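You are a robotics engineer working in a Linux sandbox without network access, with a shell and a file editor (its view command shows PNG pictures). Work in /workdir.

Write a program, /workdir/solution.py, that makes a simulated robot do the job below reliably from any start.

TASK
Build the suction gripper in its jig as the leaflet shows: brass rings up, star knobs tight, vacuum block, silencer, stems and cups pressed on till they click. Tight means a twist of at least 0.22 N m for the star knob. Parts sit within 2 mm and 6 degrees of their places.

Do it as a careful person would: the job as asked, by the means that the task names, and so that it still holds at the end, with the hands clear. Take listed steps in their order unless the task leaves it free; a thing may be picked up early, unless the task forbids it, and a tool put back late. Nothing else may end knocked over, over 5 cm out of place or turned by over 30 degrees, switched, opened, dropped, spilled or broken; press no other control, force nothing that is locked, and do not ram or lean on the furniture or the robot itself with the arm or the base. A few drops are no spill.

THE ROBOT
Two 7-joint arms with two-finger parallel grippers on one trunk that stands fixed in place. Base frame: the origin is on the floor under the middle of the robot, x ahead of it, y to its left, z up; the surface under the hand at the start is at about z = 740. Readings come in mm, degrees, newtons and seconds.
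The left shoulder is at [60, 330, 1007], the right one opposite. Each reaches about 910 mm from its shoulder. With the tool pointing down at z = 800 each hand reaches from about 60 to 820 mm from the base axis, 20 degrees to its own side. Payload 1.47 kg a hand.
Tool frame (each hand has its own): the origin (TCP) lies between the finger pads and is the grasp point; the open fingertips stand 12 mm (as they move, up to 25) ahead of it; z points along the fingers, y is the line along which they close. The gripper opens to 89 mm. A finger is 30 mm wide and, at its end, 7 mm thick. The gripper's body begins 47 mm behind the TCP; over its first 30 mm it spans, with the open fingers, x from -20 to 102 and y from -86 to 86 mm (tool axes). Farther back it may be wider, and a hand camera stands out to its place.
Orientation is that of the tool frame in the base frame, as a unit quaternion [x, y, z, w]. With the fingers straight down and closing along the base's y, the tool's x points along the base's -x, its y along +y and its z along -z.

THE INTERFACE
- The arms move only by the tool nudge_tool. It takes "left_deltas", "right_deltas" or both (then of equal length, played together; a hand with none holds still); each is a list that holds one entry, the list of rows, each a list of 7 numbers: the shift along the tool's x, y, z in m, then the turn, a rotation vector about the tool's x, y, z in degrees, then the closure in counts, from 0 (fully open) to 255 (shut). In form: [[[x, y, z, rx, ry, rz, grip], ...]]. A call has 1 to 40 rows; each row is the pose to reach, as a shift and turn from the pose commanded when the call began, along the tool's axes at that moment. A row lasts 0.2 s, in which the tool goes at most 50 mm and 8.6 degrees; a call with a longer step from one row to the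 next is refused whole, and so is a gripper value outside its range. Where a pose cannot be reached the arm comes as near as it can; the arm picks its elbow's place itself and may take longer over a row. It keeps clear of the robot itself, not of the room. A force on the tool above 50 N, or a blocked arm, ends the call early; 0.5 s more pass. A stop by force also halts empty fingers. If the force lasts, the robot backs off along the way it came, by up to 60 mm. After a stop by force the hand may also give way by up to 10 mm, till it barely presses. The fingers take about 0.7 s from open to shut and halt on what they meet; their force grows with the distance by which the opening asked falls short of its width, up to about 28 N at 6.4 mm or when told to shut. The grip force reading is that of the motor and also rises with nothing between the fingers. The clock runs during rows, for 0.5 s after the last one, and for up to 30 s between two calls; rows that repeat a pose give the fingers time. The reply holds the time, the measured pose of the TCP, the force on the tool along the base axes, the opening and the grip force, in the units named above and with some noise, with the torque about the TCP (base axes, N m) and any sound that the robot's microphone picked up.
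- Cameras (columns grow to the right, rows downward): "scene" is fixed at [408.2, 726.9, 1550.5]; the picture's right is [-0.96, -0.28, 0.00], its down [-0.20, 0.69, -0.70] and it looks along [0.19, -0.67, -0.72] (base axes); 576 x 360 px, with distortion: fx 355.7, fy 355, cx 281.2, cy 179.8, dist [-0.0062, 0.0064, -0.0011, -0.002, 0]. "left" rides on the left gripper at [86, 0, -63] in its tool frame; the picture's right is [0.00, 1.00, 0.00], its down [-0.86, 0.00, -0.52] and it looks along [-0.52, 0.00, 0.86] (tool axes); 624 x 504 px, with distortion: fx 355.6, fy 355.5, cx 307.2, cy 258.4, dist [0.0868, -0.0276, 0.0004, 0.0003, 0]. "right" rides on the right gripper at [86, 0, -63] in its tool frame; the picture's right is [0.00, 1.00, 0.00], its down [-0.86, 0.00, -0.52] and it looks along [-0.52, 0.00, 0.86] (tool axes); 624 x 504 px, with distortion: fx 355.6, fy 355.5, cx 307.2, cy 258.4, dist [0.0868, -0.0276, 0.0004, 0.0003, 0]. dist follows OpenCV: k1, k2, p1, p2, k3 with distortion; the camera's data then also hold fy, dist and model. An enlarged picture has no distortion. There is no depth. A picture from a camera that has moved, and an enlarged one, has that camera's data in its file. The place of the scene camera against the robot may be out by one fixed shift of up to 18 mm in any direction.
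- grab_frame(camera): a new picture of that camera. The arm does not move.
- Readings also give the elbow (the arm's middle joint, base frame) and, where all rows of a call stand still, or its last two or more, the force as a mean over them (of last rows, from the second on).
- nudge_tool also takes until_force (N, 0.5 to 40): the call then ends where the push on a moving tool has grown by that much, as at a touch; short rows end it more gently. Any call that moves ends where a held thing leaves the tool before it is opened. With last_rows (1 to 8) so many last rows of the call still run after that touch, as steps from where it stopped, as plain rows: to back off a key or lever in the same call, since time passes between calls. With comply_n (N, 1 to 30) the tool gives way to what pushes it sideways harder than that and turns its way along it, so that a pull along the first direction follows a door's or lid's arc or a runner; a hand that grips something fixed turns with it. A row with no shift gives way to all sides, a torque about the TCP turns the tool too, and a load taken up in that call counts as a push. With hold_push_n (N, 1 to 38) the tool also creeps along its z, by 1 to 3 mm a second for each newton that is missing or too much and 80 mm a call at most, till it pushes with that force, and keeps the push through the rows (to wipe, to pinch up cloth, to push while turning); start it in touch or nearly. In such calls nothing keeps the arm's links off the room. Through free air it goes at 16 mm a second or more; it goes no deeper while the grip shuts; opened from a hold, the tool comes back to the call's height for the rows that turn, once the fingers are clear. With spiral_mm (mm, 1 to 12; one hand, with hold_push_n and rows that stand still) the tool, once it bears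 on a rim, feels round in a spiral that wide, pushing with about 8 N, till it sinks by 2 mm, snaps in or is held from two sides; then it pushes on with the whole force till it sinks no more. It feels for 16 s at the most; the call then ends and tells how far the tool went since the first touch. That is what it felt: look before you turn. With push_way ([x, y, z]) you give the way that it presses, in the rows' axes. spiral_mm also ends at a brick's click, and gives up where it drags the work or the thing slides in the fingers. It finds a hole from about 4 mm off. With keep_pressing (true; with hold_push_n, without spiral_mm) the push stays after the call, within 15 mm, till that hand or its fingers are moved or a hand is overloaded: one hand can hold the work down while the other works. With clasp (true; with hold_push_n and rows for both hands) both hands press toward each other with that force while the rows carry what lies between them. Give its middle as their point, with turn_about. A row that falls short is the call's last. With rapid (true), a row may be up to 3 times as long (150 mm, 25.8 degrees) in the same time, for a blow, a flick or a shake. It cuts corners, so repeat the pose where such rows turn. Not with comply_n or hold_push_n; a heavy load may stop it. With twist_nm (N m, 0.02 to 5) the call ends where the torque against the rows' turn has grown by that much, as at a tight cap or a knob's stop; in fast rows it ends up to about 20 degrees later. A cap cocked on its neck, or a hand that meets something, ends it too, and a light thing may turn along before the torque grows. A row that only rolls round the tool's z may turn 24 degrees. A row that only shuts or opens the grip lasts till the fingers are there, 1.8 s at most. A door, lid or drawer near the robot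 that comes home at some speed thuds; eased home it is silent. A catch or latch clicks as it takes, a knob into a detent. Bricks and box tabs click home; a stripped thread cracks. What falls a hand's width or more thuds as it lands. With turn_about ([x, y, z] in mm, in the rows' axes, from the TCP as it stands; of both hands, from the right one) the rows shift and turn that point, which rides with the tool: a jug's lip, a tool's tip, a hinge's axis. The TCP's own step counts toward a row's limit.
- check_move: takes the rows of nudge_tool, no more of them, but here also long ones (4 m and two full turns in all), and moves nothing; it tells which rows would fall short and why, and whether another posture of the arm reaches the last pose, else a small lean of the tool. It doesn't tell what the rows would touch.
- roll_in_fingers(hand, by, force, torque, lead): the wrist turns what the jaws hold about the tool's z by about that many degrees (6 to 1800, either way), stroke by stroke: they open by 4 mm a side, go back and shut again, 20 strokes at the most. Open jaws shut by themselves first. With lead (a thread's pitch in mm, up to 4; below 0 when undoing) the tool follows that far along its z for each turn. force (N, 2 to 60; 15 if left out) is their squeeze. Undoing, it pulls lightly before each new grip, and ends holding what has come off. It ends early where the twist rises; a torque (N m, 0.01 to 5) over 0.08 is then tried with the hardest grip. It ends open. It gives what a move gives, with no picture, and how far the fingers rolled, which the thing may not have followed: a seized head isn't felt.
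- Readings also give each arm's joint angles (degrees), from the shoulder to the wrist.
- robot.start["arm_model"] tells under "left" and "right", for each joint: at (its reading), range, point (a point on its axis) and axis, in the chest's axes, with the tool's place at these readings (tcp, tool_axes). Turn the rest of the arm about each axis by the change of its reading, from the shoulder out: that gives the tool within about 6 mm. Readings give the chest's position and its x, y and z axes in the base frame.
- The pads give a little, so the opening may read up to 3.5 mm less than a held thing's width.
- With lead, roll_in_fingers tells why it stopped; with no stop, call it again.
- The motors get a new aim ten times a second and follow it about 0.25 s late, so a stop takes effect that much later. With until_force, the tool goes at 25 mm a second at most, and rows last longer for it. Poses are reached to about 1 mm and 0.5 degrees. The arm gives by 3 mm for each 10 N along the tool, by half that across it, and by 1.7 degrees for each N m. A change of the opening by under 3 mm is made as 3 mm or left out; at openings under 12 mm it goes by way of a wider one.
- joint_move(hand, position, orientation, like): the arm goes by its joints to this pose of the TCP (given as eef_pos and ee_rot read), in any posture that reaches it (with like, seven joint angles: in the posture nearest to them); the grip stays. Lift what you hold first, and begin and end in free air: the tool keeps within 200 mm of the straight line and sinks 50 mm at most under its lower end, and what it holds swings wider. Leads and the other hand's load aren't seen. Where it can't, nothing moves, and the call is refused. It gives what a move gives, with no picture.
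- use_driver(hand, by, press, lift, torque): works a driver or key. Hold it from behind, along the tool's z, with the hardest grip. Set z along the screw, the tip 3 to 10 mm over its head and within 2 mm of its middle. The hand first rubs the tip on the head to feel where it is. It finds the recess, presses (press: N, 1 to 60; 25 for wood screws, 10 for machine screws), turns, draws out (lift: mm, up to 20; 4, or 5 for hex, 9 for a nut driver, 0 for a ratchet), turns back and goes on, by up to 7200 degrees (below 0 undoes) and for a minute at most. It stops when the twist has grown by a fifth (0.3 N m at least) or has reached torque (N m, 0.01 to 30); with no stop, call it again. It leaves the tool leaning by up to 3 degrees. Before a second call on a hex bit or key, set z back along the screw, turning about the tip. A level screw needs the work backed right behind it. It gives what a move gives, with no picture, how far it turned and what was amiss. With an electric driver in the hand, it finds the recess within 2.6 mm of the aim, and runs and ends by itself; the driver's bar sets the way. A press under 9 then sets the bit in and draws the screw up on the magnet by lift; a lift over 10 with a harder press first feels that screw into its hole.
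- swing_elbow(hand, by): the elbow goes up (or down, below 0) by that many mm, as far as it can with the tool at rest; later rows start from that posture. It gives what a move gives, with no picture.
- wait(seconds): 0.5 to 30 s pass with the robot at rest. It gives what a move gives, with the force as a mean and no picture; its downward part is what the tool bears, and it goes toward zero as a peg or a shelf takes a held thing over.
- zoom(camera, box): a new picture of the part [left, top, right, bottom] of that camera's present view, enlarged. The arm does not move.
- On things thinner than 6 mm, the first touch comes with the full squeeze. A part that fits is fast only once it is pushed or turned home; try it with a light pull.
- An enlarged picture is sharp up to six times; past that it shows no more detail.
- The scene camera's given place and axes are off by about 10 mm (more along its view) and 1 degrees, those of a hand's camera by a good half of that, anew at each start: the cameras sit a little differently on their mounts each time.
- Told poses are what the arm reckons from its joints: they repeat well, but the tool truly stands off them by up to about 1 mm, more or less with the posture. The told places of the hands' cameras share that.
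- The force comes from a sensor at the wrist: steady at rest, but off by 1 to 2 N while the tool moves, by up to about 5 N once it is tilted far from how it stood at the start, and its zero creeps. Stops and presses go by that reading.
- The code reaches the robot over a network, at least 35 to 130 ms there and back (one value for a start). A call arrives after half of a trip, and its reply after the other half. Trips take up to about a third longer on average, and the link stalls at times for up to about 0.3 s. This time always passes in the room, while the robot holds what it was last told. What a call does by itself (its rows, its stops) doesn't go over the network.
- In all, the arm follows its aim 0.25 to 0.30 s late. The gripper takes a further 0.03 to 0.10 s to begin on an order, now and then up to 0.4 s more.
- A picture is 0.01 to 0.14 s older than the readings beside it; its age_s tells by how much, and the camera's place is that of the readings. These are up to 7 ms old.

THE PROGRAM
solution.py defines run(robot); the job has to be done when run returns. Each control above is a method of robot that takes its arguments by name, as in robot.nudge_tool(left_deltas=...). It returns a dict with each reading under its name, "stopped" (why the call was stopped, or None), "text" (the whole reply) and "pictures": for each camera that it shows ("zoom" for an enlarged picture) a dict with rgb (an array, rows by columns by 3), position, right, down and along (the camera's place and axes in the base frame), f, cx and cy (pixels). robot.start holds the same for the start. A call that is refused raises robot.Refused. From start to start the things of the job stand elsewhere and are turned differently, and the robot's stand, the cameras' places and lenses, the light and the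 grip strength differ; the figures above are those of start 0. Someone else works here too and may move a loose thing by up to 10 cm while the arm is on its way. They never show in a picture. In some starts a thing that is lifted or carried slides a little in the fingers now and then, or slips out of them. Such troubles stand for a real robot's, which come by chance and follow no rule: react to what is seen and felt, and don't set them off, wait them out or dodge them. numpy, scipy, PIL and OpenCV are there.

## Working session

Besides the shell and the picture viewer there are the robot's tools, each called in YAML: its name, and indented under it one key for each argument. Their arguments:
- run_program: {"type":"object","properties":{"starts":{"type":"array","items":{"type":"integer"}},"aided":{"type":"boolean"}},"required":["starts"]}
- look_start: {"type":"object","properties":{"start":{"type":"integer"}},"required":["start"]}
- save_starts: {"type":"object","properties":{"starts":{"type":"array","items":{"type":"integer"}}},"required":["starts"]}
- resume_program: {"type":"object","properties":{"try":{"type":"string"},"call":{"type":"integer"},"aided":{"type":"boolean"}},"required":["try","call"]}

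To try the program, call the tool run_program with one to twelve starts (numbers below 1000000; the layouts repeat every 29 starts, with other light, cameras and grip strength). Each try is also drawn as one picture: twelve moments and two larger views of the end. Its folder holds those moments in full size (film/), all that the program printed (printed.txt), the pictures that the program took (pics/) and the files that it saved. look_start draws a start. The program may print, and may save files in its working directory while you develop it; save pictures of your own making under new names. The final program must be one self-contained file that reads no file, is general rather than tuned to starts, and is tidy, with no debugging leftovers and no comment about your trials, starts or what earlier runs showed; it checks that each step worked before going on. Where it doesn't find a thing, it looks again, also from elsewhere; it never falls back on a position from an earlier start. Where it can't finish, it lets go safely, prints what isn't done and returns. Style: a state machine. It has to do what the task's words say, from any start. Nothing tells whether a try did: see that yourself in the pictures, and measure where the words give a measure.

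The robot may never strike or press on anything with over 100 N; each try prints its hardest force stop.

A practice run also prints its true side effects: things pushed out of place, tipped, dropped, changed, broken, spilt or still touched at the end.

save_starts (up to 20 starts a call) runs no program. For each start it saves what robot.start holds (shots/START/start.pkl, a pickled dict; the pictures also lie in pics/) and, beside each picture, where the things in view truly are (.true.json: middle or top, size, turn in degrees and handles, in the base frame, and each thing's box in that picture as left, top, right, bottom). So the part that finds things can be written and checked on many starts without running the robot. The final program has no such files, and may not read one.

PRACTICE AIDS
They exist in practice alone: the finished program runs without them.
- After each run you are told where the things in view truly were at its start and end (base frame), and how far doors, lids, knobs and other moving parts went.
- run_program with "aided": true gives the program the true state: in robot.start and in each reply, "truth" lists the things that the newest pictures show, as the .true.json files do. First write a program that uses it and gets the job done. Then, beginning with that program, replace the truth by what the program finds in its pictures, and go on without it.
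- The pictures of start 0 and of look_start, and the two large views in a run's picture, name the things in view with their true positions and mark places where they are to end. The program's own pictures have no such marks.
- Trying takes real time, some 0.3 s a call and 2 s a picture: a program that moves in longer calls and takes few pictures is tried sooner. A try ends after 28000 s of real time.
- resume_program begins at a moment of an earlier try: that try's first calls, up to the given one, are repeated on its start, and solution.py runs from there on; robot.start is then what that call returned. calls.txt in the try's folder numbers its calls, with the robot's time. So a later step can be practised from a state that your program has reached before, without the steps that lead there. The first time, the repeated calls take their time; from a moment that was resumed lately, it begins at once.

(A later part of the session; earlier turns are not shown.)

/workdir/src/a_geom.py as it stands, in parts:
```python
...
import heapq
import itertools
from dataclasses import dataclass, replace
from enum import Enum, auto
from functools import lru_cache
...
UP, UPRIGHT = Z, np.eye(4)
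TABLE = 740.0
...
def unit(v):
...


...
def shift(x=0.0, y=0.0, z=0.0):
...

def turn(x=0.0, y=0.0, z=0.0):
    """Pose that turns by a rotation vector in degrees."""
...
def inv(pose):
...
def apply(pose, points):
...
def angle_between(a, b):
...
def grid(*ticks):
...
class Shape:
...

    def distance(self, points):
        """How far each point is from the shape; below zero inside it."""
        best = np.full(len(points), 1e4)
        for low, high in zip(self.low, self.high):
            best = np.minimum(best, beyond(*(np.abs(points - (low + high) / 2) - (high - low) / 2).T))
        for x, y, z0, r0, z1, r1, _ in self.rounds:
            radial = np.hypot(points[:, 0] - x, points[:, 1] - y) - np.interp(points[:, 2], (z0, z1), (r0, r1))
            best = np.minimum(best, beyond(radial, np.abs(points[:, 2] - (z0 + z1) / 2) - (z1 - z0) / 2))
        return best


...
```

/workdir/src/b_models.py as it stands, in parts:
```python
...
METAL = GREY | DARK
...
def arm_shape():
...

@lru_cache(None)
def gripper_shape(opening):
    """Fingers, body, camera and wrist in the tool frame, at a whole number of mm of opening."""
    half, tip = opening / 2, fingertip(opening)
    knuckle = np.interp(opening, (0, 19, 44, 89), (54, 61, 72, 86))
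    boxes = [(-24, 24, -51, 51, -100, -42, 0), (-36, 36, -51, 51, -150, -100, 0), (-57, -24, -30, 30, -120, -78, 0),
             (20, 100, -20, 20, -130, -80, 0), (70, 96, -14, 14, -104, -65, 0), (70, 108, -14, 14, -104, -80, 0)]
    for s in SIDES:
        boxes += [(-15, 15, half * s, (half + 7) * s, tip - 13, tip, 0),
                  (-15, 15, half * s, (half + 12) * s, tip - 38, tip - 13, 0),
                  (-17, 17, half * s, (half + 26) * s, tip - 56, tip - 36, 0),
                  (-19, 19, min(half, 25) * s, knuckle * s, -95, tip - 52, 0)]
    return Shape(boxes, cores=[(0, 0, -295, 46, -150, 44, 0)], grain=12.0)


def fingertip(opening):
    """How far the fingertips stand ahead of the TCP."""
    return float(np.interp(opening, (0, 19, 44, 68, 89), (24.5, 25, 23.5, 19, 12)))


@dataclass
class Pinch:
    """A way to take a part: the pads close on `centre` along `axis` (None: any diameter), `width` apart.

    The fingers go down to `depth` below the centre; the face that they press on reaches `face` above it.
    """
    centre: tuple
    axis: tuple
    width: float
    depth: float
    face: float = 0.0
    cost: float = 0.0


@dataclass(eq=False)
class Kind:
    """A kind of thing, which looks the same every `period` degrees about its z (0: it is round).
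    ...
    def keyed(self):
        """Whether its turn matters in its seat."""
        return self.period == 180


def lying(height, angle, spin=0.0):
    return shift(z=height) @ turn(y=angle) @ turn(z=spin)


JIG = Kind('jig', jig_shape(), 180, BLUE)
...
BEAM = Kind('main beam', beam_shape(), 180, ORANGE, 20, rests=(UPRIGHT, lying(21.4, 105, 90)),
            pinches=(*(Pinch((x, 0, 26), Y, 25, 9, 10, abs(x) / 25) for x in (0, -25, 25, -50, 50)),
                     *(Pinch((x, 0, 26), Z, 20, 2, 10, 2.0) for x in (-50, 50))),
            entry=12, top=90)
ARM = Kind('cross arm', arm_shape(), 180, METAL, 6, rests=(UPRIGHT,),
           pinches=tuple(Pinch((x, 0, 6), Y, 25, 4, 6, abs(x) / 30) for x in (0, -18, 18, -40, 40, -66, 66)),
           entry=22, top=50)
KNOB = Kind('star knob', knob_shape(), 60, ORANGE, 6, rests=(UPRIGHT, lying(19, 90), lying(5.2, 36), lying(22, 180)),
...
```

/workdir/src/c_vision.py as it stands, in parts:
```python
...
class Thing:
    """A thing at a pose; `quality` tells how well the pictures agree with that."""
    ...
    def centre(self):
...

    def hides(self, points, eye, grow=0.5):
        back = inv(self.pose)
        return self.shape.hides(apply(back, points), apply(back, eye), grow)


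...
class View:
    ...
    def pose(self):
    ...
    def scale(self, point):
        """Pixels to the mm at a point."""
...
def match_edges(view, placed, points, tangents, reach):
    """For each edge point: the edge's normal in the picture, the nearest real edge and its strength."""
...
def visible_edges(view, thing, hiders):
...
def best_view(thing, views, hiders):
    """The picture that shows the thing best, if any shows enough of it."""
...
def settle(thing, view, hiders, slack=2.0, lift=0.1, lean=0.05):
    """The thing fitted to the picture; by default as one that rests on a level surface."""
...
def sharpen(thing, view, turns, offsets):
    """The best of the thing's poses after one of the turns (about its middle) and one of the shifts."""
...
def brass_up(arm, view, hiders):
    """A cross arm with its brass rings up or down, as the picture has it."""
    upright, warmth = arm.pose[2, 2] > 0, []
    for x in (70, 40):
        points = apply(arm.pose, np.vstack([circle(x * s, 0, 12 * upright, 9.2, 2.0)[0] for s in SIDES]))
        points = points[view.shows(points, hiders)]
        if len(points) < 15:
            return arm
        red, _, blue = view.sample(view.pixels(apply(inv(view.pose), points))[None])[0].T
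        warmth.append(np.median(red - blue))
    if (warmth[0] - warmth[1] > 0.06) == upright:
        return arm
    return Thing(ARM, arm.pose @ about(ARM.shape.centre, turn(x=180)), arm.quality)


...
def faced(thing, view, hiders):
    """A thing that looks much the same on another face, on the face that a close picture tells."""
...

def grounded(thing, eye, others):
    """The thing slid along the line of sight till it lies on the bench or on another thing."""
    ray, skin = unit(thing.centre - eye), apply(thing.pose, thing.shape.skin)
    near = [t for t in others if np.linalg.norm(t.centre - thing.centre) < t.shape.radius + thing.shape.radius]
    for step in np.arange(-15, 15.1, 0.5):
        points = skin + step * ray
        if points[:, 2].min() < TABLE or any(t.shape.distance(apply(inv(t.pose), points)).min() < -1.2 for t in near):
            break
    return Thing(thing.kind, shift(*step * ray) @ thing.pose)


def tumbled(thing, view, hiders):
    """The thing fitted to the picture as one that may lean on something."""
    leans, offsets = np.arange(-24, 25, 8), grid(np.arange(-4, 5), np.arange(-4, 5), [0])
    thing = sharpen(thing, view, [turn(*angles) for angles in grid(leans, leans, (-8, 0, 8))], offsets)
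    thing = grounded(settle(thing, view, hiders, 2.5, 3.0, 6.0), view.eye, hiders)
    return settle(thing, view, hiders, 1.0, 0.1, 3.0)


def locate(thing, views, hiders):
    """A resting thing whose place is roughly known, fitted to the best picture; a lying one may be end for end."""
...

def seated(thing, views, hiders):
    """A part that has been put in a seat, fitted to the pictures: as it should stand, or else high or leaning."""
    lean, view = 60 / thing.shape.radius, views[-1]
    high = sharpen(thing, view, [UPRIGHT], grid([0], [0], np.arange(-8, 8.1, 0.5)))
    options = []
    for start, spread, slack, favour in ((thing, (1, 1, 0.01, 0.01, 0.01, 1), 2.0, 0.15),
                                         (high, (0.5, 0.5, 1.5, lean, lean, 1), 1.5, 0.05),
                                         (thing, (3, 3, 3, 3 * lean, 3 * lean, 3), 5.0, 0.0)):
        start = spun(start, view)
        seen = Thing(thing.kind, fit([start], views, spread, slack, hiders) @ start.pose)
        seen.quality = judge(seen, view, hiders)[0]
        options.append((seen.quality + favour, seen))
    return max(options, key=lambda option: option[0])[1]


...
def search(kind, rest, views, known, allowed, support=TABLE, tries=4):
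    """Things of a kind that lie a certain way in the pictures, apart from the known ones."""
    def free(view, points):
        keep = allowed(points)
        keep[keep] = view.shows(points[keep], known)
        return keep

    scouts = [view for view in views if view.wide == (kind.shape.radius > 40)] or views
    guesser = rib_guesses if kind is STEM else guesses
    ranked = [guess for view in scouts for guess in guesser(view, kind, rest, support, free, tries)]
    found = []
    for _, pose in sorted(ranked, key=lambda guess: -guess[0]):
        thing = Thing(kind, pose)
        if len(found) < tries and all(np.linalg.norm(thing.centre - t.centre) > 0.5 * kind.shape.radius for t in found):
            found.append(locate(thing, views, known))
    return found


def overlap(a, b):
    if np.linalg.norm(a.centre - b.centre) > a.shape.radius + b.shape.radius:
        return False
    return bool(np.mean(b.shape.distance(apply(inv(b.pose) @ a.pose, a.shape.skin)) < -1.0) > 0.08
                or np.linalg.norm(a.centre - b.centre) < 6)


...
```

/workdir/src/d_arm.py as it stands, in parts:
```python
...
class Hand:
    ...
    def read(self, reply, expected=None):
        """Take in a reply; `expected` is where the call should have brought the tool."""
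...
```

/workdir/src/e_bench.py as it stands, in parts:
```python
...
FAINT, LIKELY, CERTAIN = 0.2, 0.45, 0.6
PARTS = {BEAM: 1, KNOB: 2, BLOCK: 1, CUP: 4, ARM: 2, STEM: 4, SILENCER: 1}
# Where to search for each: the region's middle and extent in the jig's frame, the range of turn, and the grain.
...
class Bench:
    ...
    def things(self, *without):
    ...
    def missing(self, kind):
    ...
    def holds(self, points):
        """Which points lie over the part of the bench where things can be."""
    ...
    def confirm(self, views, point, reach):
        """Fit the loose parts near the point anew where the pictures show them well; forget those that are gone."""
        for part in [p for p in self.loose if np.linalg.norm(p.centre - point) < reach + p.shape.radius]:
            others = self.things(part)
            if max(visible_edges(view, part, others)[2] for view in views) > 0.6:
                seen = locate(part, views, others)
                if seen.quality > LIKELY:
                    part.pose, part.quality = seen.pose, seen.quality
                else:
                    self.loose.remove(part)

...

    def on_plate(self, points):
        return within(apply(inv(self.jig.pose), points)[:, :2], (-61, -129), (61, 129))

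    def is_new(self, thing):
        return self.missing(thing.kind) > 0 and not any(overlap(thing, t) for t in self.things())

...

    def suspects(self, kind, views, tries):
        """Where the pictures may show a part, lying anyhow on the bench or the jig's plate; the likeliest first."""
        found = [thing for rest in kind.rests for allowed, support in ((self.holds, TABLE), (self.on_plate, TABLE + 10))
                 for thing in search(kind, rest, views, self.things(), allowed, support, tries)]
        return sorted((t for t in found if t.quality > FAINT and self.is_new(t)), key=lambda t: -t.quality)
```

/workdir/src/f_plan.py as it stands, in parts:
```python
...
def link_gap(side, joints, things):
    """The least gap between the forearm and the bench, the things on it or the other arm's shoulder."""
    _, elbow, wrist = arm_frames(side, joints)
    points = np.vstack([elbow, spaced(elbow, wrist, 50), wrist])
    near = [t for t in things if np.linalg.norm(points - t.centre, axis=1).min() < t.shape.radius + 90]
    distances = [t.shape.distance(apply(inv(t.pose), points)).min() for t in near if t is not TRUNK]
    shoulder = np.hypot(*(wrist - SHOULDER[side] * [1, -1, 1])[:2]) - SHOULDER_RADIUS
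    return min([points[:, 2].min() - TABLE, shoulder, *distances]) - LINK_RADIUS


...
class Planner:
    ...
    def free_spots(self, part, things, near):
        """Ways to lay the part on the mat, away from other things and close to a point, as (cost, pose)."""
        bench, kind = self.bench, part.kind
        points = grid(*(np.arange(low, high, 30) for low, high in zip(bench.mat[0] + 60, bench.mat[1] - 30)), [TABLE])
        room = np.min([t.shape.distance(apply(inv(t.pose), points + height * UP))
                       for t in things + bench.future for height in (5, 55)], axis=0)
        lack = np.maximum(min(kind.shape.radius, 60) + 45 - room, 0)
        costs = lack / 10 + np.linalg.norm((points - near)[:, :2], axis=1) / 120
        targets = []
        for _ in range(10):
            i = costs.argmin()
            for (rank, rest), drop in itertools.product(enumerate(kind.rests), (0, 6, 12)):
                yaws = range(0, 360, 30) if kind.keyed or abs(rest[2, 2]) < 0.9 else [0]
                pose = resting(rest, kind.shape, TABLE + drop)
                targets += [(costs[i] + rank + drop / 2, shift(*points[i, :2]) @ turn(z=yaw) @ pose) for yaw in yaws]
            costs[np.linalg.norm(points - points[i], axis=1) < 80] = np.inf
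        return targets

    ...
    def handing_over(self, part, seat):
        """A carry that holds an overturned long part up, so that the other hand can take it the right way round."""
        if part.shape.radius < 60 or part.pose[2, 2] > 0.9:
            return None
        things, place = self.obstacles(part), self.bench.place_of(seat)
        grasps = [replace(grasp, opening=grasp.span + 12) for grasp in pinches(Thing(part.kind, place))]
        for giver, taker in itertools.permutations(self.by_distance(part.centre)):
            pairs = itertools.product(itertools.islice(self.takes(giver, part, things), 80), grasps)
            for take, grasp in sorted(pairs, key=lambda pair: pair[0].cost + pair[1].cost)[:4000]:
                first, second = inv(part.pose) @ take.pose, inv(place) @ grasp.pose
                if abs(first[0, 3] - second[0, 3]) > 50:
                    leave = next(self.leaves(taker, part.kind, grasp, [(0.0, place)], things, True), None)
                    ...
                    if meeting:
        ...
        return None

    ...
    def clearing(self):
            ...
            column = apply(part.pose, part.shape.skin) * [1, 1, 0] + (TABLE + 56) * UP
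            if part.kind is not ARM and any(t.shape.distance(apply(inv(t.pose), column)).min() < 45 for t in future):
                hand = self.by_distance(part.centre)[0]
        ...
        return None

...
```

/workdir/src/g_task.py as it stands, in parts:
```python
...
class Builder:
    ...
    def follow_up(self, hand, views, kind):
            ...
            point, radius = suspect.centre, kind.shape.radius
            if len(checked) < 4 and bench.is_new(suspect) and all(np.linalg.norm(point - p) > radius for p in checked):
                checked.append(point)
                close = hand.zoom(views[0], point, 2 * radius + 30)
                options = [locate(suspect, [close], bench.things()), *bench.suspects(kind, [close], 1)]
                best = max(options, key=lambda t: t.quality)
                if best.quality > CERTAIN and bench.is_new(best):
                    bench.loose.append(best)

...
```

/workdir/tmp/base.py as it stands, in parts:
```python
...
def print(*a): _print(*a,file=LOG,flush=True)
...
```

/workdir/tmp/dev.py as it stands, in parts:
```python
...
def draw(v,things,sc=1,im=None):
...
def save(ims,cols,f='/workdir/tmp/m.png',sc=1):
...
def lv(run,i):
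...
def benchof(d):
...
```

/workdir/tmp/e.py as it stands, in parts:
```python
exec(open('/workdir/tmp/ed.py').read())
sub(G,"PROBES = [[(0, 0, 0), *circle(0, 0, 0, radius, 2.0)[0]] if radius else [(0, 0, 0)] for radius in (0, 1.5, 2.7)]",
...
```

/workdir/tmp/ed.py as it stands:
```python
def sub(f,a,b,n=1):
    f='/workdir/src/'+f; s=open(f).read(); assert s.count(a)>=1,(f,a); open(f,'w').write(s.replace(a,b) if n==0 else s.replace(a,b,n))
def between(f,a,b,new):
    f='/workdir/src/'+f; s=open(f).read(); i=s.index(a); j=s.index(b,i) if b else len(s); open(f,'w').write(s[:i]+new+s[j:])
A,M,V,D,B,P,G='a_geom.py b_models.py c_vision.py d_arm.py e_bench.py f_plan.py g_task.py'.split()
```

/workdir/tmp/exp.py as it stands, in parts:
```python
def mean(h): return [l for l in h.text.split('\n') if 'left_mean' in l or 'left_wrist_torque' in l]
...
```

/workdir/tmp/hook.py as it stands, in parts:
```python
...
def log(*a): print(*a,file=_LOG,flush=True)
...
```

```bash
cd /workdir; cat > tmp/t1.py <<'E'
exec(open('/workdir/tmp/dev.py').read())
def askew(thing, view, hiders):
    def refined(start, angles, shifts):
        ray, along = unit(start.centre - view.eye), start.pose[:3, 0]
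        across = unit(np.cross(along, ray))
        turns = [turn(*ray * swing) @ turn(*across * slope) @ turn(*along * roll) for roll, slope, swing in angles]
        return sharpen(start, view, turns, shifts @ [along, across, ray])

    coarse = grid(range(-36, 37, 18), (-15, 0, 15), range(-4, 5, 2))
    fine = grid((-9, 0, 9), range(-10, 11, 5), (-1, 0, 1))
    options = []
    for roll in range(0, 360, 90):
        start = refined(thing, coarse + (roll, 0, 0), grid(range(-18, 19, 3), range(-12, 13, 2), (-50, -25, 0)))
        start = refined(start, fine, grid(range(-4, 5, 2), range(-3, 4), range(-15, 16, 5)))
        options.append(settle(start, view, hiders, 2.5, 5.0, 5.0))
    print('   ',[(t.centre.round().tolist(),round(float(t.quality),2)) for t in options])
    return max(options, key=lambda t: t.quality)
run='038_start38'; ims=[]
for i in (31,34):
    w=lv(run,i-1); v=lv(run,i); c=lv(run,i+1); B=benchof(v.r['bench'])
    S=B.suspects(BEAM,[w,v],4)
    for s in S[:3]:
        t0=time.time(); t=askew(s,c,B.things())
        print(i,s.centre,round(s.quality,2),'->',t.centre,t.pose[:3,0],t.pose[:3,2],'q %.2f'%t.quality,'%.1fs'%(time.time()-t0),c.scale(t.centre))
    ims.append(draw(c,[t]))
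save(ims,2)
E
python3 tmp/t1.py
```

```text
    [([548.0, 59.0, 781.0], 0.74), ([553.0, 54.0, 757.0], 0.4), ([536.0, 69.0, 765.0], 0.36), ([549.0, 63.0, 765.0], 0.5)]
31 [552.4   59.03 764.04] 0.39 -> [548.27  59.14 781.43] [-0.71  0.7   0.07] [ 0.68  0.71 -0.2 ] q 0.74 2.2s 2.021363565615293
    [([474.0, 43.0, 762.0], 0.31), ([479.0, 41.0, 782.0], 0.31), ([476.0, 56.0, 772.0], 0.18), ([471.0, 51.0, 760.0], 0.32)]
31 [474.22  52.83 768.5 ] 0.25 -> [470.73  50.6  760.25] [-0.07  0.91 -0.42] [-0.8   0.21  0.57] q 0.32 2.2s 1.906916727044177
    [([476.0, 41.0, 781.0], 0.36), ([480.0, 42.0, 790.0], 0.3), ([479.0, 41.0, 780.0], 0.18), ([472.0, 33.0, 774.0], 0.27)]
31 [475.77  46.91 778.5 ] 0.22 -> [476.37  40.8  780.81] [-0.06  0.91 -0.4 ] [-0.06  0.4   0.91] q 0.36 2.2s 2.035709667623139
    [([542.0, 52.0, 777.0], 0.75), ([540.0, 41.0, 752.0], 0.19), ([521.0, 52.0, 766.0], 0.64), ([539.0, 47.0, 766.0], 0.46)]
34 [540.38  48.17 764.07] 0.39 -> [542.48  52.09 776.71] [-0.72  0.69  0.06] [ 0.55  0.62 -0.55] q 0.75 2.2s 2.02320207126313
    [([541.0, 48.0, 771.0], 0.57), ([548.0, 50.0, 781.0], 0.73), ([544.0, 55.0, 776.0], 0.63), ([537.0, 45.0, 774.0], 0.76)]
34 [542.71  54.19 778.48] 0.34 -> [537.26  45.47 774.09] [-0.71  0.7   0.07] [-0.55 -0.62  0.56] q 0.76 2.1s 1.9804975568064984
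```

View /workdir/tmp/m.png

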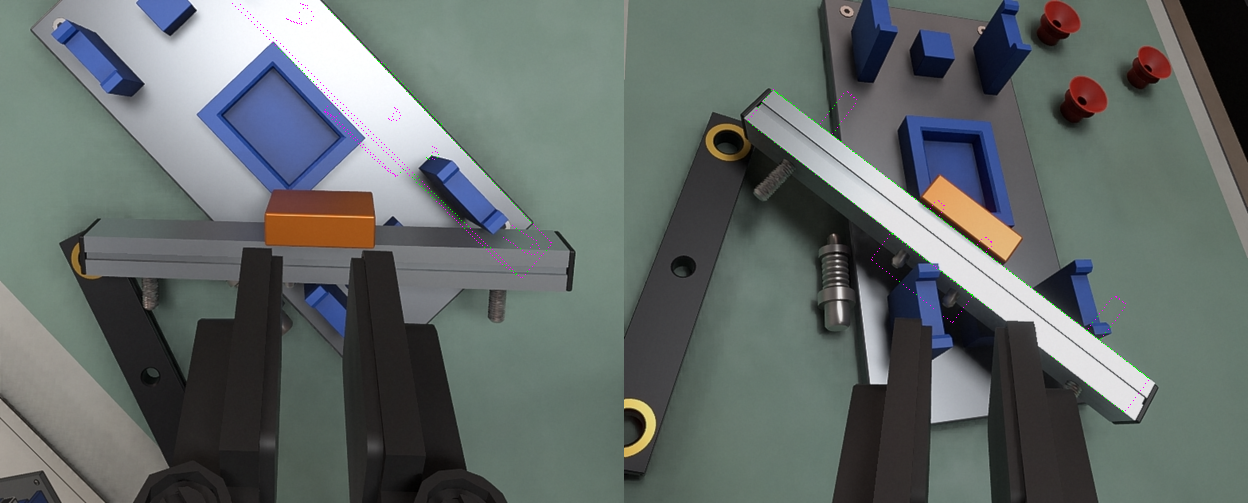

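```bash
cd /workdir; cat > tmp/t1.py <<'E'
exec(open('/workdir/tmp/dev.py').read())
def crosswise(thing, view, hiders):
    points, tangents, _ = visible_edges(view, thing, hiders)
    keep=np.abs(tangents[:,0])<0.7
    if keep.sum()<8: return 0.
    tolerance = max(1.0, 0.8 * view.scale(thing.centre))
    _, _, offsets, weights = match_edges(view, inv(view.pose) @ thing.pose, points[keep], tangents[keep], tolerance)
    return float(np.mean((np.abs(offsets) < tolerance) * np.minimum(2 * weights, 1)))
def askew(thing, view, hiders):
    def refined(start, angles, shifts):
        ray, along = unit(start.centre - view.eye), start.pose[:3, 0]
        across = unit(np.cross(along, ray))
        turns = [turn(*ray * swing) @ turn(*across * slope) @ turn(*along * roll) for roll, slope, swing in angles]
        return sharpen(start, view, turns, shifts @ [along, across, ray])

    coarse = grid((-15,0,15), (-15, 0, 15), range(-4, 5, 2))
    fine = grid((-7, 0, 7), range(-10, 11, 5), (-1, 0, 1))
    options = []
    for roll in range(0, 360, 45):
        start = refined(thing, coarse + (roll, 0, 0), grid(range(-18, 19, 3), range(-12, 13, 2), (-50, -25, 0)))
        start = refined(start, fine, grid(range(-4, 5, 2), range(-3, 4), range(-15, 16, 5)))
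        options.append(settle(start, view, hiders, 2.5, 5.0, 5.0))
    print('   ',[(t.centre.round().tolist(),round(float(t.pose[2,2]),2),round(float(t.quality),2),round(crosswise(t,view,hiders),2)) for t in options])
    return max(options, key=lambda t: crosswise(t,view,hiders))
run='038_start38'; ims=[]
for i in (31,34):
    w=lv(run,i-1); v=lv(run,i); c=lv(run,i+1); B=benchof(v.r['bench'])
    S=B.suspects(BEAM,[w,v],4)
    for s in S[:1]:
        t0=time.time(); t=askew(s,c,B.things())
        print(i,s.centre,round(s.quality,2),'->',t.centre,t.pose[:3,0],t.pose[:3,2],'q %.2f'%t.quality,'%.1fs'%(time.time()-t0),c.scale(t.centre))
    ims.append(draw(c,[t],2)[200:900])
save(ims,1)
E
python3 tmp/t1.py
```

```text
    [([548.0, 59.0, 781.0], -0.2, 0.74, 0.91), ([547.0, 59.0, 776.0], -0.82, 0.53, 0.53), ([547.0, 55.0, 784.0], -1.0, 0.42, 0.58), ([550.0, 56.0, 750.0], -0.63, 0.26, 0.33), ([536.0, 69.0, 765.0], 0.21, 0.36, 0.34), ([549.0, 55.0, 770.0], 0.94, 0.3, 0.26), ([548.0, 59.0, 769.0], 0.84, 0.42, 0.48), ([553.0, 58.0, 753.0], 0.69, 0.32, 0.33)]
31 [552.4   59.03 764.04] 0.39 -> [548.28  59.13 781.45] [-0.71  0.7   0.07] [ 0.68  0.71 -0.2 ] q 0.74 3.5s 2.021463238760625
    [([540.0, 51.0, 773.0], -0.54, 0.8, 0.64), ([543.0, 51.0, 770.0], -0.8, 0.49, 0.38), ([545.0, 56.0, 774.0], -0.96, 0.34, 0.58), ([517.0, 53.0, 749.0], -0.52, 0.44, 0.39), ([526.0, 52.0, 768.0], 0.5, 0.63, 0.43), ([516.0, 58.0, 760.0], 0.81, 0.53, 0.18), ([536.0, 44.0, 762.0], 0.76, 0.54, 0.4), ([538.0, 46.0, 765.0], 0.78, 0.53, 0.39)]
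34 [540.38  48.17 764.07] 0.39 -> [540.47  50.72 772.87] [-0.72  0.69  0.06] [ 0.56  0.63 -0.54] q 0.80 3.6s 1.9937335997355152
```

View /workdir/tmp/m.png

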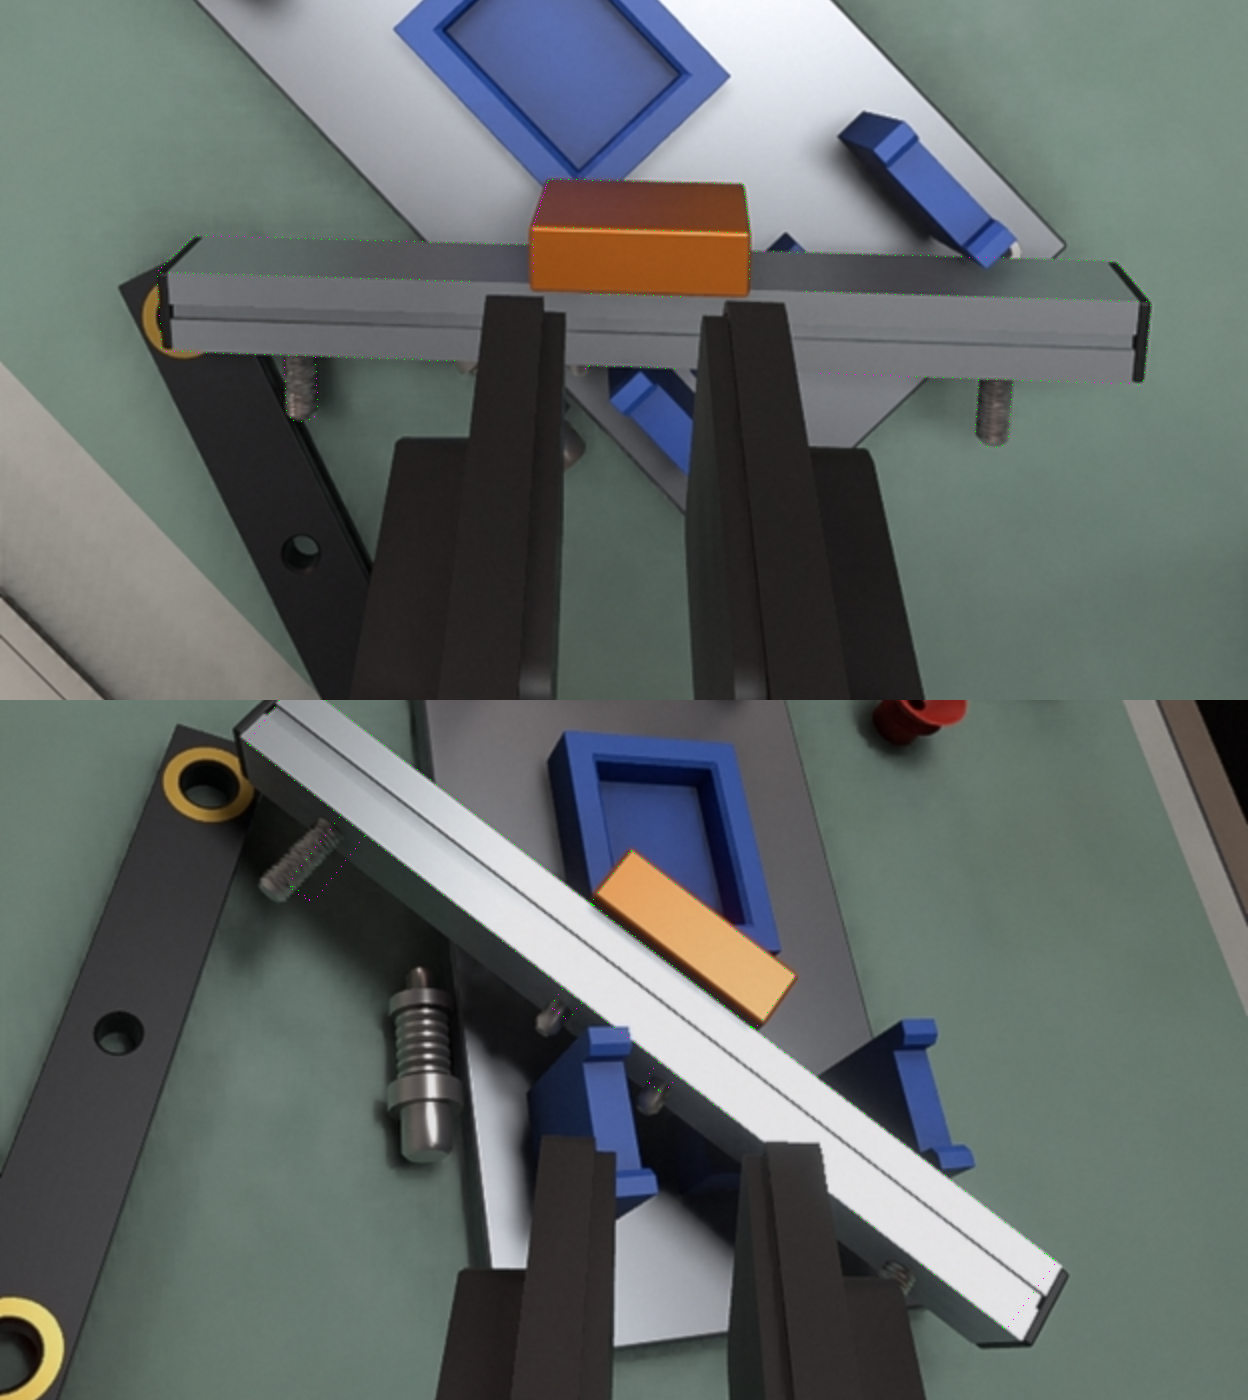

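```bash
cd /workdir; cat > tmp/t1.py <<'E'
exec(open('/workdir/tmp/dev.py').read())
from copy import copy
def sketch(kind):
    shape = copy(kind.shape)
    keep = (np.abs(shape.tangents[:, 0]) < 0.7) | (np.arange(len(shape.points)) % 8 == 0)
    shape.points, shape.tangents = shape.points[keep], shape.tangents[keep]
    return replace(kind, shape=shape)
def askew(thing, view, hiders):
    def refined(start, angles, shifts):
        ray, along = unit(start.centre - view.eye), start.pose[:3, 0]
        across = unit(np.cross(along, ray))
        turns = [turn(*ray * swing) @ turn(*across * slope) @ turn(*along * roll) for roll, slope, swing in angles]
        return sharpen(start, view, turns, shifts @ [along, across, ray])
    thing=Thing(sketch(thing.kind),thing.pose)
    coarse = grid((-15,0,15), (-15, 0, 15), range(-4, 5, 2))
    fine = grid((-7, 0, 7), range(-10, 11, 5), (-1, 0, 1))
    options = []
    for roll in range(0, 360, 45):
        start = refined(thing, coarse + (roll, 0, 0), grid(range(-18, 19, 3), range(-12, 13, 2), (-45, -30,-15, 0)))
        start = refined(start, fine, grid(range(-4, 5, 2), range(-3, 4), range(-12, 13, 4)))
        options.append(settle(start, view, hiders, 2.5, 5.0, 5.0))
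    print('   ',[(t.centre.round().tolist(),round(float(t.pose[2,2]),2),round(float(t.quality),2)) for t in options])
    return max(options, key=lambda t: t.quality)
run='038_start38'; ims=[]
for i in (31,34):
    w=lv(run,i-1); v=lv(run,i); c=lv(run,i+1); B=benchof(v.r['bench'])
    S=B.suspects(BEAM,[w,v],4)
    for s in S[:3]:
        t0=time.time(); t=askew(s,c,B.things())
        print(i,s.centre,round(s.quality,2),'->',t.centre,t.pose[:3,0],t.pose[:3,2],'q %.2f'%t.quality,'%.1fs'%(time.time()-t0),c.scale(t.centre))
E
python3 tmp/t1.py
```

```text
    [([548.0, 59.0, 781.0], -0.2, 0.69), ([550.0, 59.0, 784.0], -0.6, 0.48), ([547.0, 58.0, 776.0], -1.0, 0.35), ([545.0, 58.0, 778.0], -0.7, 0.28), ([537.0, 72.0, 750.0], 0.3, 0.29), ([551.0, 52.0, 789.0], 0.94, 0.34), ([555.0, 64.0, 755.0], 0.94, 0.26), ([549.0, 60.0, 779.0], 0.18, 0.29)]
31 [552.4   59.03 764.04] 0.39 -> [548.29  59.11 781.49] [-0.71  0.7   0.07] [ 0.68  0.71 -0.2 ] q 0.69 3.3s 2.0217330112917042
    [([479.0, 35.0, 800.0], 0.96, 0.25), ([485.0, 47.0, 798.0], 0.58, 0.16), ([478.0, 52.0, 775.0], 0.12, 0.25), ([475.0, 42.0, 758.0], -0.37, 0.1), ([473.0, 52.0, 754.0], -0.96, 0.16), ([487.0, 47.0, 818.0], -0.34, 0.17), ([474.0, 49.0, 783.0], 0.43, 0.2), ([471.0, 49.0, 759.0], 0.54, 0.25)]
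31 [474.22  52.83 768.5 ] 0.25 -> [479.34  34.9  800.23] [-0.04  0.96 -0.27] [-0.05  0.27  0.96] q 0.25 3.3s 2.1690581898169845
    [([481.0, 35.0, 805.0], 0.94, 0.23), ([484.0, 47.0, 792.0], 0.57, 0.17), ([477.0, 48.0, 769.0], 0.16, 0.22), ([478.0, 47.0, 786.0], -0.4, 0.11), ([479.0, 42.0, 799.0], -0.9, 0.13), ([489.0, 45.0, 824.0], -0.44, 0.19), ([478.0, 52.0, 833.0], 0.15, 0.28), ([472.0, 51.0, 772.0], 0.47, 0.21)]
31 [475.77  46.91 778.5 ] 0.22 -> [477.65  51.79 833.02] [0.01 1.   0.09] [-0.99 -0.    0.15] q 0.28 3.3s 2.399288240879465
    [([548.0, 58.0, 782.0], -0.22, 0.78), ([544.0, 53.0, 780.0], -0.56, 0.66), ([549.0, 70.0, 789.0], -0.86, 0.28), ([545.0, 66.0, 789.0], -0.75, 0.29), ([552.0, 50.0, 785.0], 0.21, 0.37), ([526.0, 55.0, 766.0], 0.55, 0.28), ([553.0, 48.0, 781.0], 0.86, 0.38), ([545.0, 54.0, 769.0], 0.71, 0.33)]
34 [540.38  48.17 764.07] 0.39 -> [547.81  58.11 782.  ] [-0.71  0.7   0.07] [ 0.67  0.71 -0.22] q 0.78 3.3s 2.0818519837235154
    [([539.0, 60.0, 794.0], 0.89, 0.28), ([542.0, 62.0, 787.0], 0.85, 0.38), ([547.0, 57.0, 779.0], -0.21, 0.8), ([545.0, 55.0, 782.0], -0.53, 0.6), ([543.0, 55.0, 777.0], -1.0, 0.39), ([542.0, 61.0, 786.0], -0.77, 0.3), ([552.0, 50.0, 785.0], 0.21, 0.36), ([540.0, 62.0, 795.0], 0.56, 0.4)]
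34 [542.71  54.19 778.48] 0.34 -> [547.    56.81 779.3 ] [-0.72  0.69  0.06] [ 0.67  0.71 -0.21] q 0.80 3.3s 2.0607455113513833
```

```bash
cd /workdir; cat > tmp/e1.py <<'E'
exec(open('/workdir/tmp/ed.py').read())
sub(A,"import itertools\nfrom dataclasses","import itertools\nfrom copy import copy\nfrom dataclasses")
sub(M,'''        return self.period == 180

''','''        return self.period == 180

    @property
    def long(self):
        return self.shape.radius > 60

''')
sub(M,'''ARM = Kind('cross arm', arm_shape(), 180, METAL, 6, rests=(UPRIGHT,),
           pinches=tuple(Pinch((x, 0, 6), Y, 25, 4, 6, abs(x) / 30) for x in (0, -18, 18, -40, 40, -66, 66)),
''','''ARM = Kind('cross arm', arm_shape(), 180, METAL, 6, rests=(UPRIGHT, lying(12.5, 90, 90)),
           pinches=(*(Pinch((x, 0, 6), Y, 25, 4, 6, abs(x) / 30) for x in (0, -18, 18, -40, 40, -66, 66)),
                    *(Pinch((x, 0, 6), Z, 11.5, 2, 10, 2.0) for x in (0, -35, 35))),
''')
sub(V,'''    upright, warmth = arm.pose[2, 2] > 0, []
''','''    upright, warmth = (view.eye - arm.centre) @ arm.pose[:3, 2] > 0, []
''')
between(V,'def grounded(','def tumbled(','''def grounded(thing, eye, others):
    """The thing slid along the line of sight till it lies on the bench or on another thing."""
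    ray, skin = unit(thing.centre - eye), apply(thing.pose, thing.shape.skin)
    near = [t for t in others if np.linalg.norm(t.centre - thing.centre) < t.shape.radius + thing.shape.radius]
    for step in np.arange(15, -15.1, -0.5):
        points = skin + step * ray
        if points[:, 2].min() > TABLE - 0.5 and all(t.distance(points).min() > -0.8 for t in near):
            return Thing(thing.kind, shift(*step * ray) @ thing.pose)
    return thing


''')
sub(V,'''    def hides(self, points, eye, grow=0.5):
        back = inv(self.pose)
''','''    def distance(self, points):
        return self.shape.distance(apply(inv(self.pose), points))

    def hides(self, points, eye, grow=0.5):
        back = inv(self.pose)
''')
sub(V,'''def seated(thing, views, hiders):''','''@lru_cache(None)
def sketch(kind):
    """A long kind with few points on its long edges, which fit much the same however it is rolled."""
    shape = copy(kind.shape)
    keep = (np.abs(shape.tangents[:, 0]) < 0.7) | (np.arange(len(shape.points)) % 8 == 0)
    shape.points, shape.tangents = shape.points[keep], shape.tangents[keep]
    return replace(kind, shape=shape)


def askew(thing, view, hiders):
    """A long part fitted to a close picture as one that may lie across something, at any height, slope and roll."""
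    def refined(start, angles, shifts):
        ray, along = unit(start.centre - view.eye), start.pose[:3, 0]
        across = unit(np.cross(along, ray))
        turns = [turn(*ray * swing) @ turn(*across * slope) @ turn(*along * roll) for roll, slope, swing in angles]
        return sharpen(start, view, turns, shifts @ [along, across, ray])

    def rolled(roll):
        start = refined(given, grid(roll + 15 * three, range(-30, 31, 15), range(-4, 5, 2)),
                        grid(range(-18, 19, 3), range(-12, 13, 2), range(-30, 31, 15)))
        start = refined(start, grid(7 * three, range(-10, 11, 5), three),
                        grid(2 * three, range(-3, 4), range(-12, 13, 4)))
        return settle(start, view, hiders, 2.5, 5.0, 5.0)

    if not thing.kind.long or view.scale(thing.centre) < 1.75:
        return thing
    three, given = np.array([-1, 0, 1]), Thing(sketch(thing.kind), thing.pose)
    best = settle(given, view, hiders, 0.5)
    if best.quality < 0.75:
        best = max(best, *map(rolled, range(0, 360, 45)), key=lambda t: t.quality + 0.12 * (t is best))
    return faced(Thing(thing.kind, best.pose, best.quality), view, hiders)


def seated(thing, views, hiders):''')
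sub(V,'''    ranked = [guess for view in scouts for guess in guesser(view, kind, rest, support, free, tries)]
    found = []
    for _, pose in sorted(ranked, key=lambda guess: -guess[0]):
        thing = Thing(kind, pose)
''','''    ranked = [(*guess, view) for view in scouts for guess in guesser(view, kind, rest, support, free, tries)]
    found = []
    for _, pose, view in sorted(ranked, key=lambda guess: -guess[0]):
        thing = Thing(kind, pose) if support == TABLE else grounded(Thing(kind, pose), view.eye, known)
''')
sub(V,"view.wide == (kind.shape.radius > 40)","view.wide == kind.long")
sub(V,"np.mean(b.shape.distance(apply(inv(b.pose) @ a.pose, a.shape.skin)) < -1.0)","np.mean(b.distance(apply(a.pose, a.shape.skin)) < -1.0)")
# bench
sub(B,'''                seen = locate(part, views, others)
''','''                seen = askew(locate(part, views, others), best_view(part, views, others), others)
''')
between(B,'    def on_plate(','    def is_new','''    def supports(self, height):
        """A test of which points have the bench, or a thing, under them at that height."""
        def test(points):
            if height == TABLE:
                return self.holds(points)
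            return np.min([t.distance(points * [1, 1, 0] + height * UP) for t in self.things()], axis=0) < 8

        return test

''')
between(B,'    def suspects(',None,'''    def suspects(self, kind, views, tries):
        """Where the pictures may show a part, lying anyhow on the bench or on other things; the likeliest first."""
        found = [thing for rest, height in itertools.product(kind.rests, SUPPORTS)
                 for thing in search(kind, rest, views, self.things(), self.supports(height), height, tries)]
        found = [t for t in found if t.quality > FAINT and not any(overlap(t, other) for other in self.things(self.jig))]
        return sorted(found, key=lambda t: -t.quality)
''')
sub(B,"PARTS = {","SUPPORTS = (TABLE, TABLE + 10, TABLE + 28, TABLE + 55)\nPARTS = {")
sub(G,'''            if len(checked) < 4 and bench.is_new(suspect) and all(np.linalg.norm(point - p) > radius for p in checked):
''','''            if len(checked) < 4 and bench.missing(kind) and all(np.linalg.norm(point - p) > radius for p in checked):
''')
sub(G,'''                best = max(options, key=lambda t: t.quality)
                if best.quality > CERTAIN''','''                best = askew(max(options, key=lambda t: t.quality), close, bench.things())
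                if best.quality > CERTAIN''')
sub(P,"t.shape.distance(apply(inv(t.pose), points)).min() for t in near","t.distance(points).min() for t in near")
sub(P,"""np.min([t.shape.distance(apply(inv(t.pose), points + height * UP))
                       for t in things + bench.future for height in (5, 55)], axis=0)""","np.min([t.distance(points + height * UP) for t in things + bench.future for height in (5, 55)], axis=0)")
sub(P,"t.shape.distance(apply(inv(t.pose), column))","t.distance(column)")
sub(P,"if part.shape.radius < 60 or","if not part.kind.long or")
E
python3 tmp/e1.py; cat > tmp/r1.py <<'E'
# regression: confirm of long parts at picks, brass at inspect
exec(open('/workdir/tmp/dev.py').read())
import re
for d in sorted(sum((glob.glob(f'/workdir/runs/{p}_start*') for p in sys.argv[1:]),[])):
    run=os.path.basename(d); L=open(d+'/log.txt').read().split('STATE '); out=[]; last=''
    for blk in L:
        n=[int(x) for x in re.findall(r'view (\d+)',blk)]
        if blk.startswith('pick'): last=blk.split('\n')[0]
        if blk.startswith('pick') and re.search('main beam|cross arm',last) and len(n)>1:
            V=[lv(run,i) for i in n[:2]]; Bn=benchof(V[0].r['bench']); c=np.array(re.search(r'at \[(.*?)\]',last).group(1).split(),float)
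            p=min(Bn.loose,key=lambda t:np.linalg.norm(t.centre-c)); o=Bn.things(p)
            a=locate(p,V,o); bv=best_view(p,V,o); t0=time.time(); b=askew(a,bv,o)
            out.append(f"{p.kind.name[-4:]} {a.quality:.2f}>{b.quality:.2f} d{np.linalg.norm(a.centre-b.centre):.1f}/{angle_between(a.pose[:3,2],b.pose[:3,2]):.0f}")
        if blk.startswith('inspect') and 'MISFIT cross arm' in blk:
            v=lv(run,n[1]); Bn=benchof(v.r['bench']); s=[s for s in Bn.seats if s.kind is ARM and s.part and not s.done][0]
            o=Bn.things(s.part); t=seated(s.part,[v],o); out.append('up' if brass_up(t,v,o) is t else 'FLIP')
    print(run,' | '.join(out),flush=True)
E
(python3 tmp/r1.py 029 038 > tmp/o1.txt 2>&1 &  python3 tmp/r1.py 036 > tmp/o2.txt 2>&1; wait); cat tmp/o1.txt tmp/o2.txt | cut -c1-220
```

```text
029_start23 beam 0.91>0.82 d0.1/0 |  arm 0.97>0.98 d0.0/0 | up |  arm 0.91>0.87 d0.1/0 | up
029_start24 beam 0.90>0.90 d0.1/0 |  arm 0.98>0.95 d0.0/0 | up |  arm 0.98>0.99 d0.0/0 | up
029_start25 beam 0.96>0.94 d0.0/0 |  arm 0.91>0.93 d0.0/0 | up |  arm 0.99>0.99 d0.1/0 | up
029_start26 beam 0.97>0.95 d0.1/0 |  arm 0.94>0.95 d0.1/0 | up |  arm 0.98>0.97 d0.1/0 | up
029_start27 beam 0.93>0.93 d0.0/0 |  arm 0.97>0.98 d0.1/0 | up |  arm 1.00>1.00 d0.1/0 | up
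029_start28 beam 0.91>0.90 d0.1/0 | beam 0.96>0.93 d0.0/0 |  arm 0.99>0.97 d0.1/0 | up |  arm 0.99>0.97 d0.2/0 | up
029_start41 beam 0.90>0.81 d0.0/0 |  arm 0.87>0.83 d0.1/0 | up |  arm 0.98>1.00 d0.1/0 | up
038_start36 beam 0.94>0.94 d0.1/0 |  arm 0.97>0.94 d0.0/0 | up |  arm 0.95>0.89 d0.0/0 | up
038_start37 beam 0.97>0.95 d0.0/0 |  arm 0.89>0.82 d0.1/0 | up |  arm 0.99>0.98 d0.1/0 | up
038_start38 beam 0.92>0.83 d0.1/0 |  arm 0.94>0.87 d0.0/0 |  arm 0.94>0.87 d0.1/0 |  arm 0.92>0.83 d0.0/0 |  arm 0.91>0.82 d0.0/0 |  arm 0.91>0.82 d0.0/0 |  arm 0.91>0.83 d0.0/0 |  arm 0.93>0.83 d0.0/0 |  arm 0.91>0.81 d
038_start39 beam 0.95>0.96 d0.0/0 |  arm 0.97>0.99 d0.1/0 | up |  arm 0.96>0.95 d0.1/0 |  arm 0.99>0.98 d0.0/0 | up
038_start40 beam 0.91>0.90 d0.1/0 |  arm 0.99>0.99 d0.1/0 | up |  arm 0.98>0.98 d0.1/0 | up
038_start42 beam 0.88>0.80 d0.1/0 |  arm 0.87>0.83 d0.1/0 | up |  arm 0.90>0.92 d0.0/0 | up
038_start43 beam 0.96>0.94 d0.0/0 |  arm 0.99>0.97 d0.0/0 | up |  arm 0.96>0.98 d0.1/0 |  arm 0.93>0.97 d0.1/0 | up
036_start29 beam 0.96>0.94 d0.1/0 |  arm 0.96>0.95 d0.1/0 | up |  arm 0.99>0.99 d0.0/0 | up
036_start30 beam 0.96>0.96 d0.1/0 |  arm 0.97>0.95 d0.1/0 | up |  arm 0.95>0.92 d0.0/0 | up
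036_start31 beam 0.97>0.93 d0.0/0 |  arm 0.99>0.96 d0.1/0 | up |  arm 0.99>0.98 d0.0/0 | up
036_start32 beam 0.96>0.96 d0.1/0 |  arm 0.99>1.00 d0.2/0 | up |  arm 0.99>0.99 d0.1/0 | up
036_start33 beam 0.94>0.90 d0.0/0 |  arm 1.00>1.00 d0.1/0 | up |  arm 0.99>0.99 d0.1/0 | up
036_start34 beam 0.96>0.93 d0.1/0 |  arm 1.00>1.00 d0.0/0 | up |  arm 0.99>0.98 d0.0/0 | up
036_start35 beam 0.92>0.84 d0.1/0 |  arm 0.84>0.82 d0.0/0 | up |  arm 0.96>0.95 d0.0/0 | up
```

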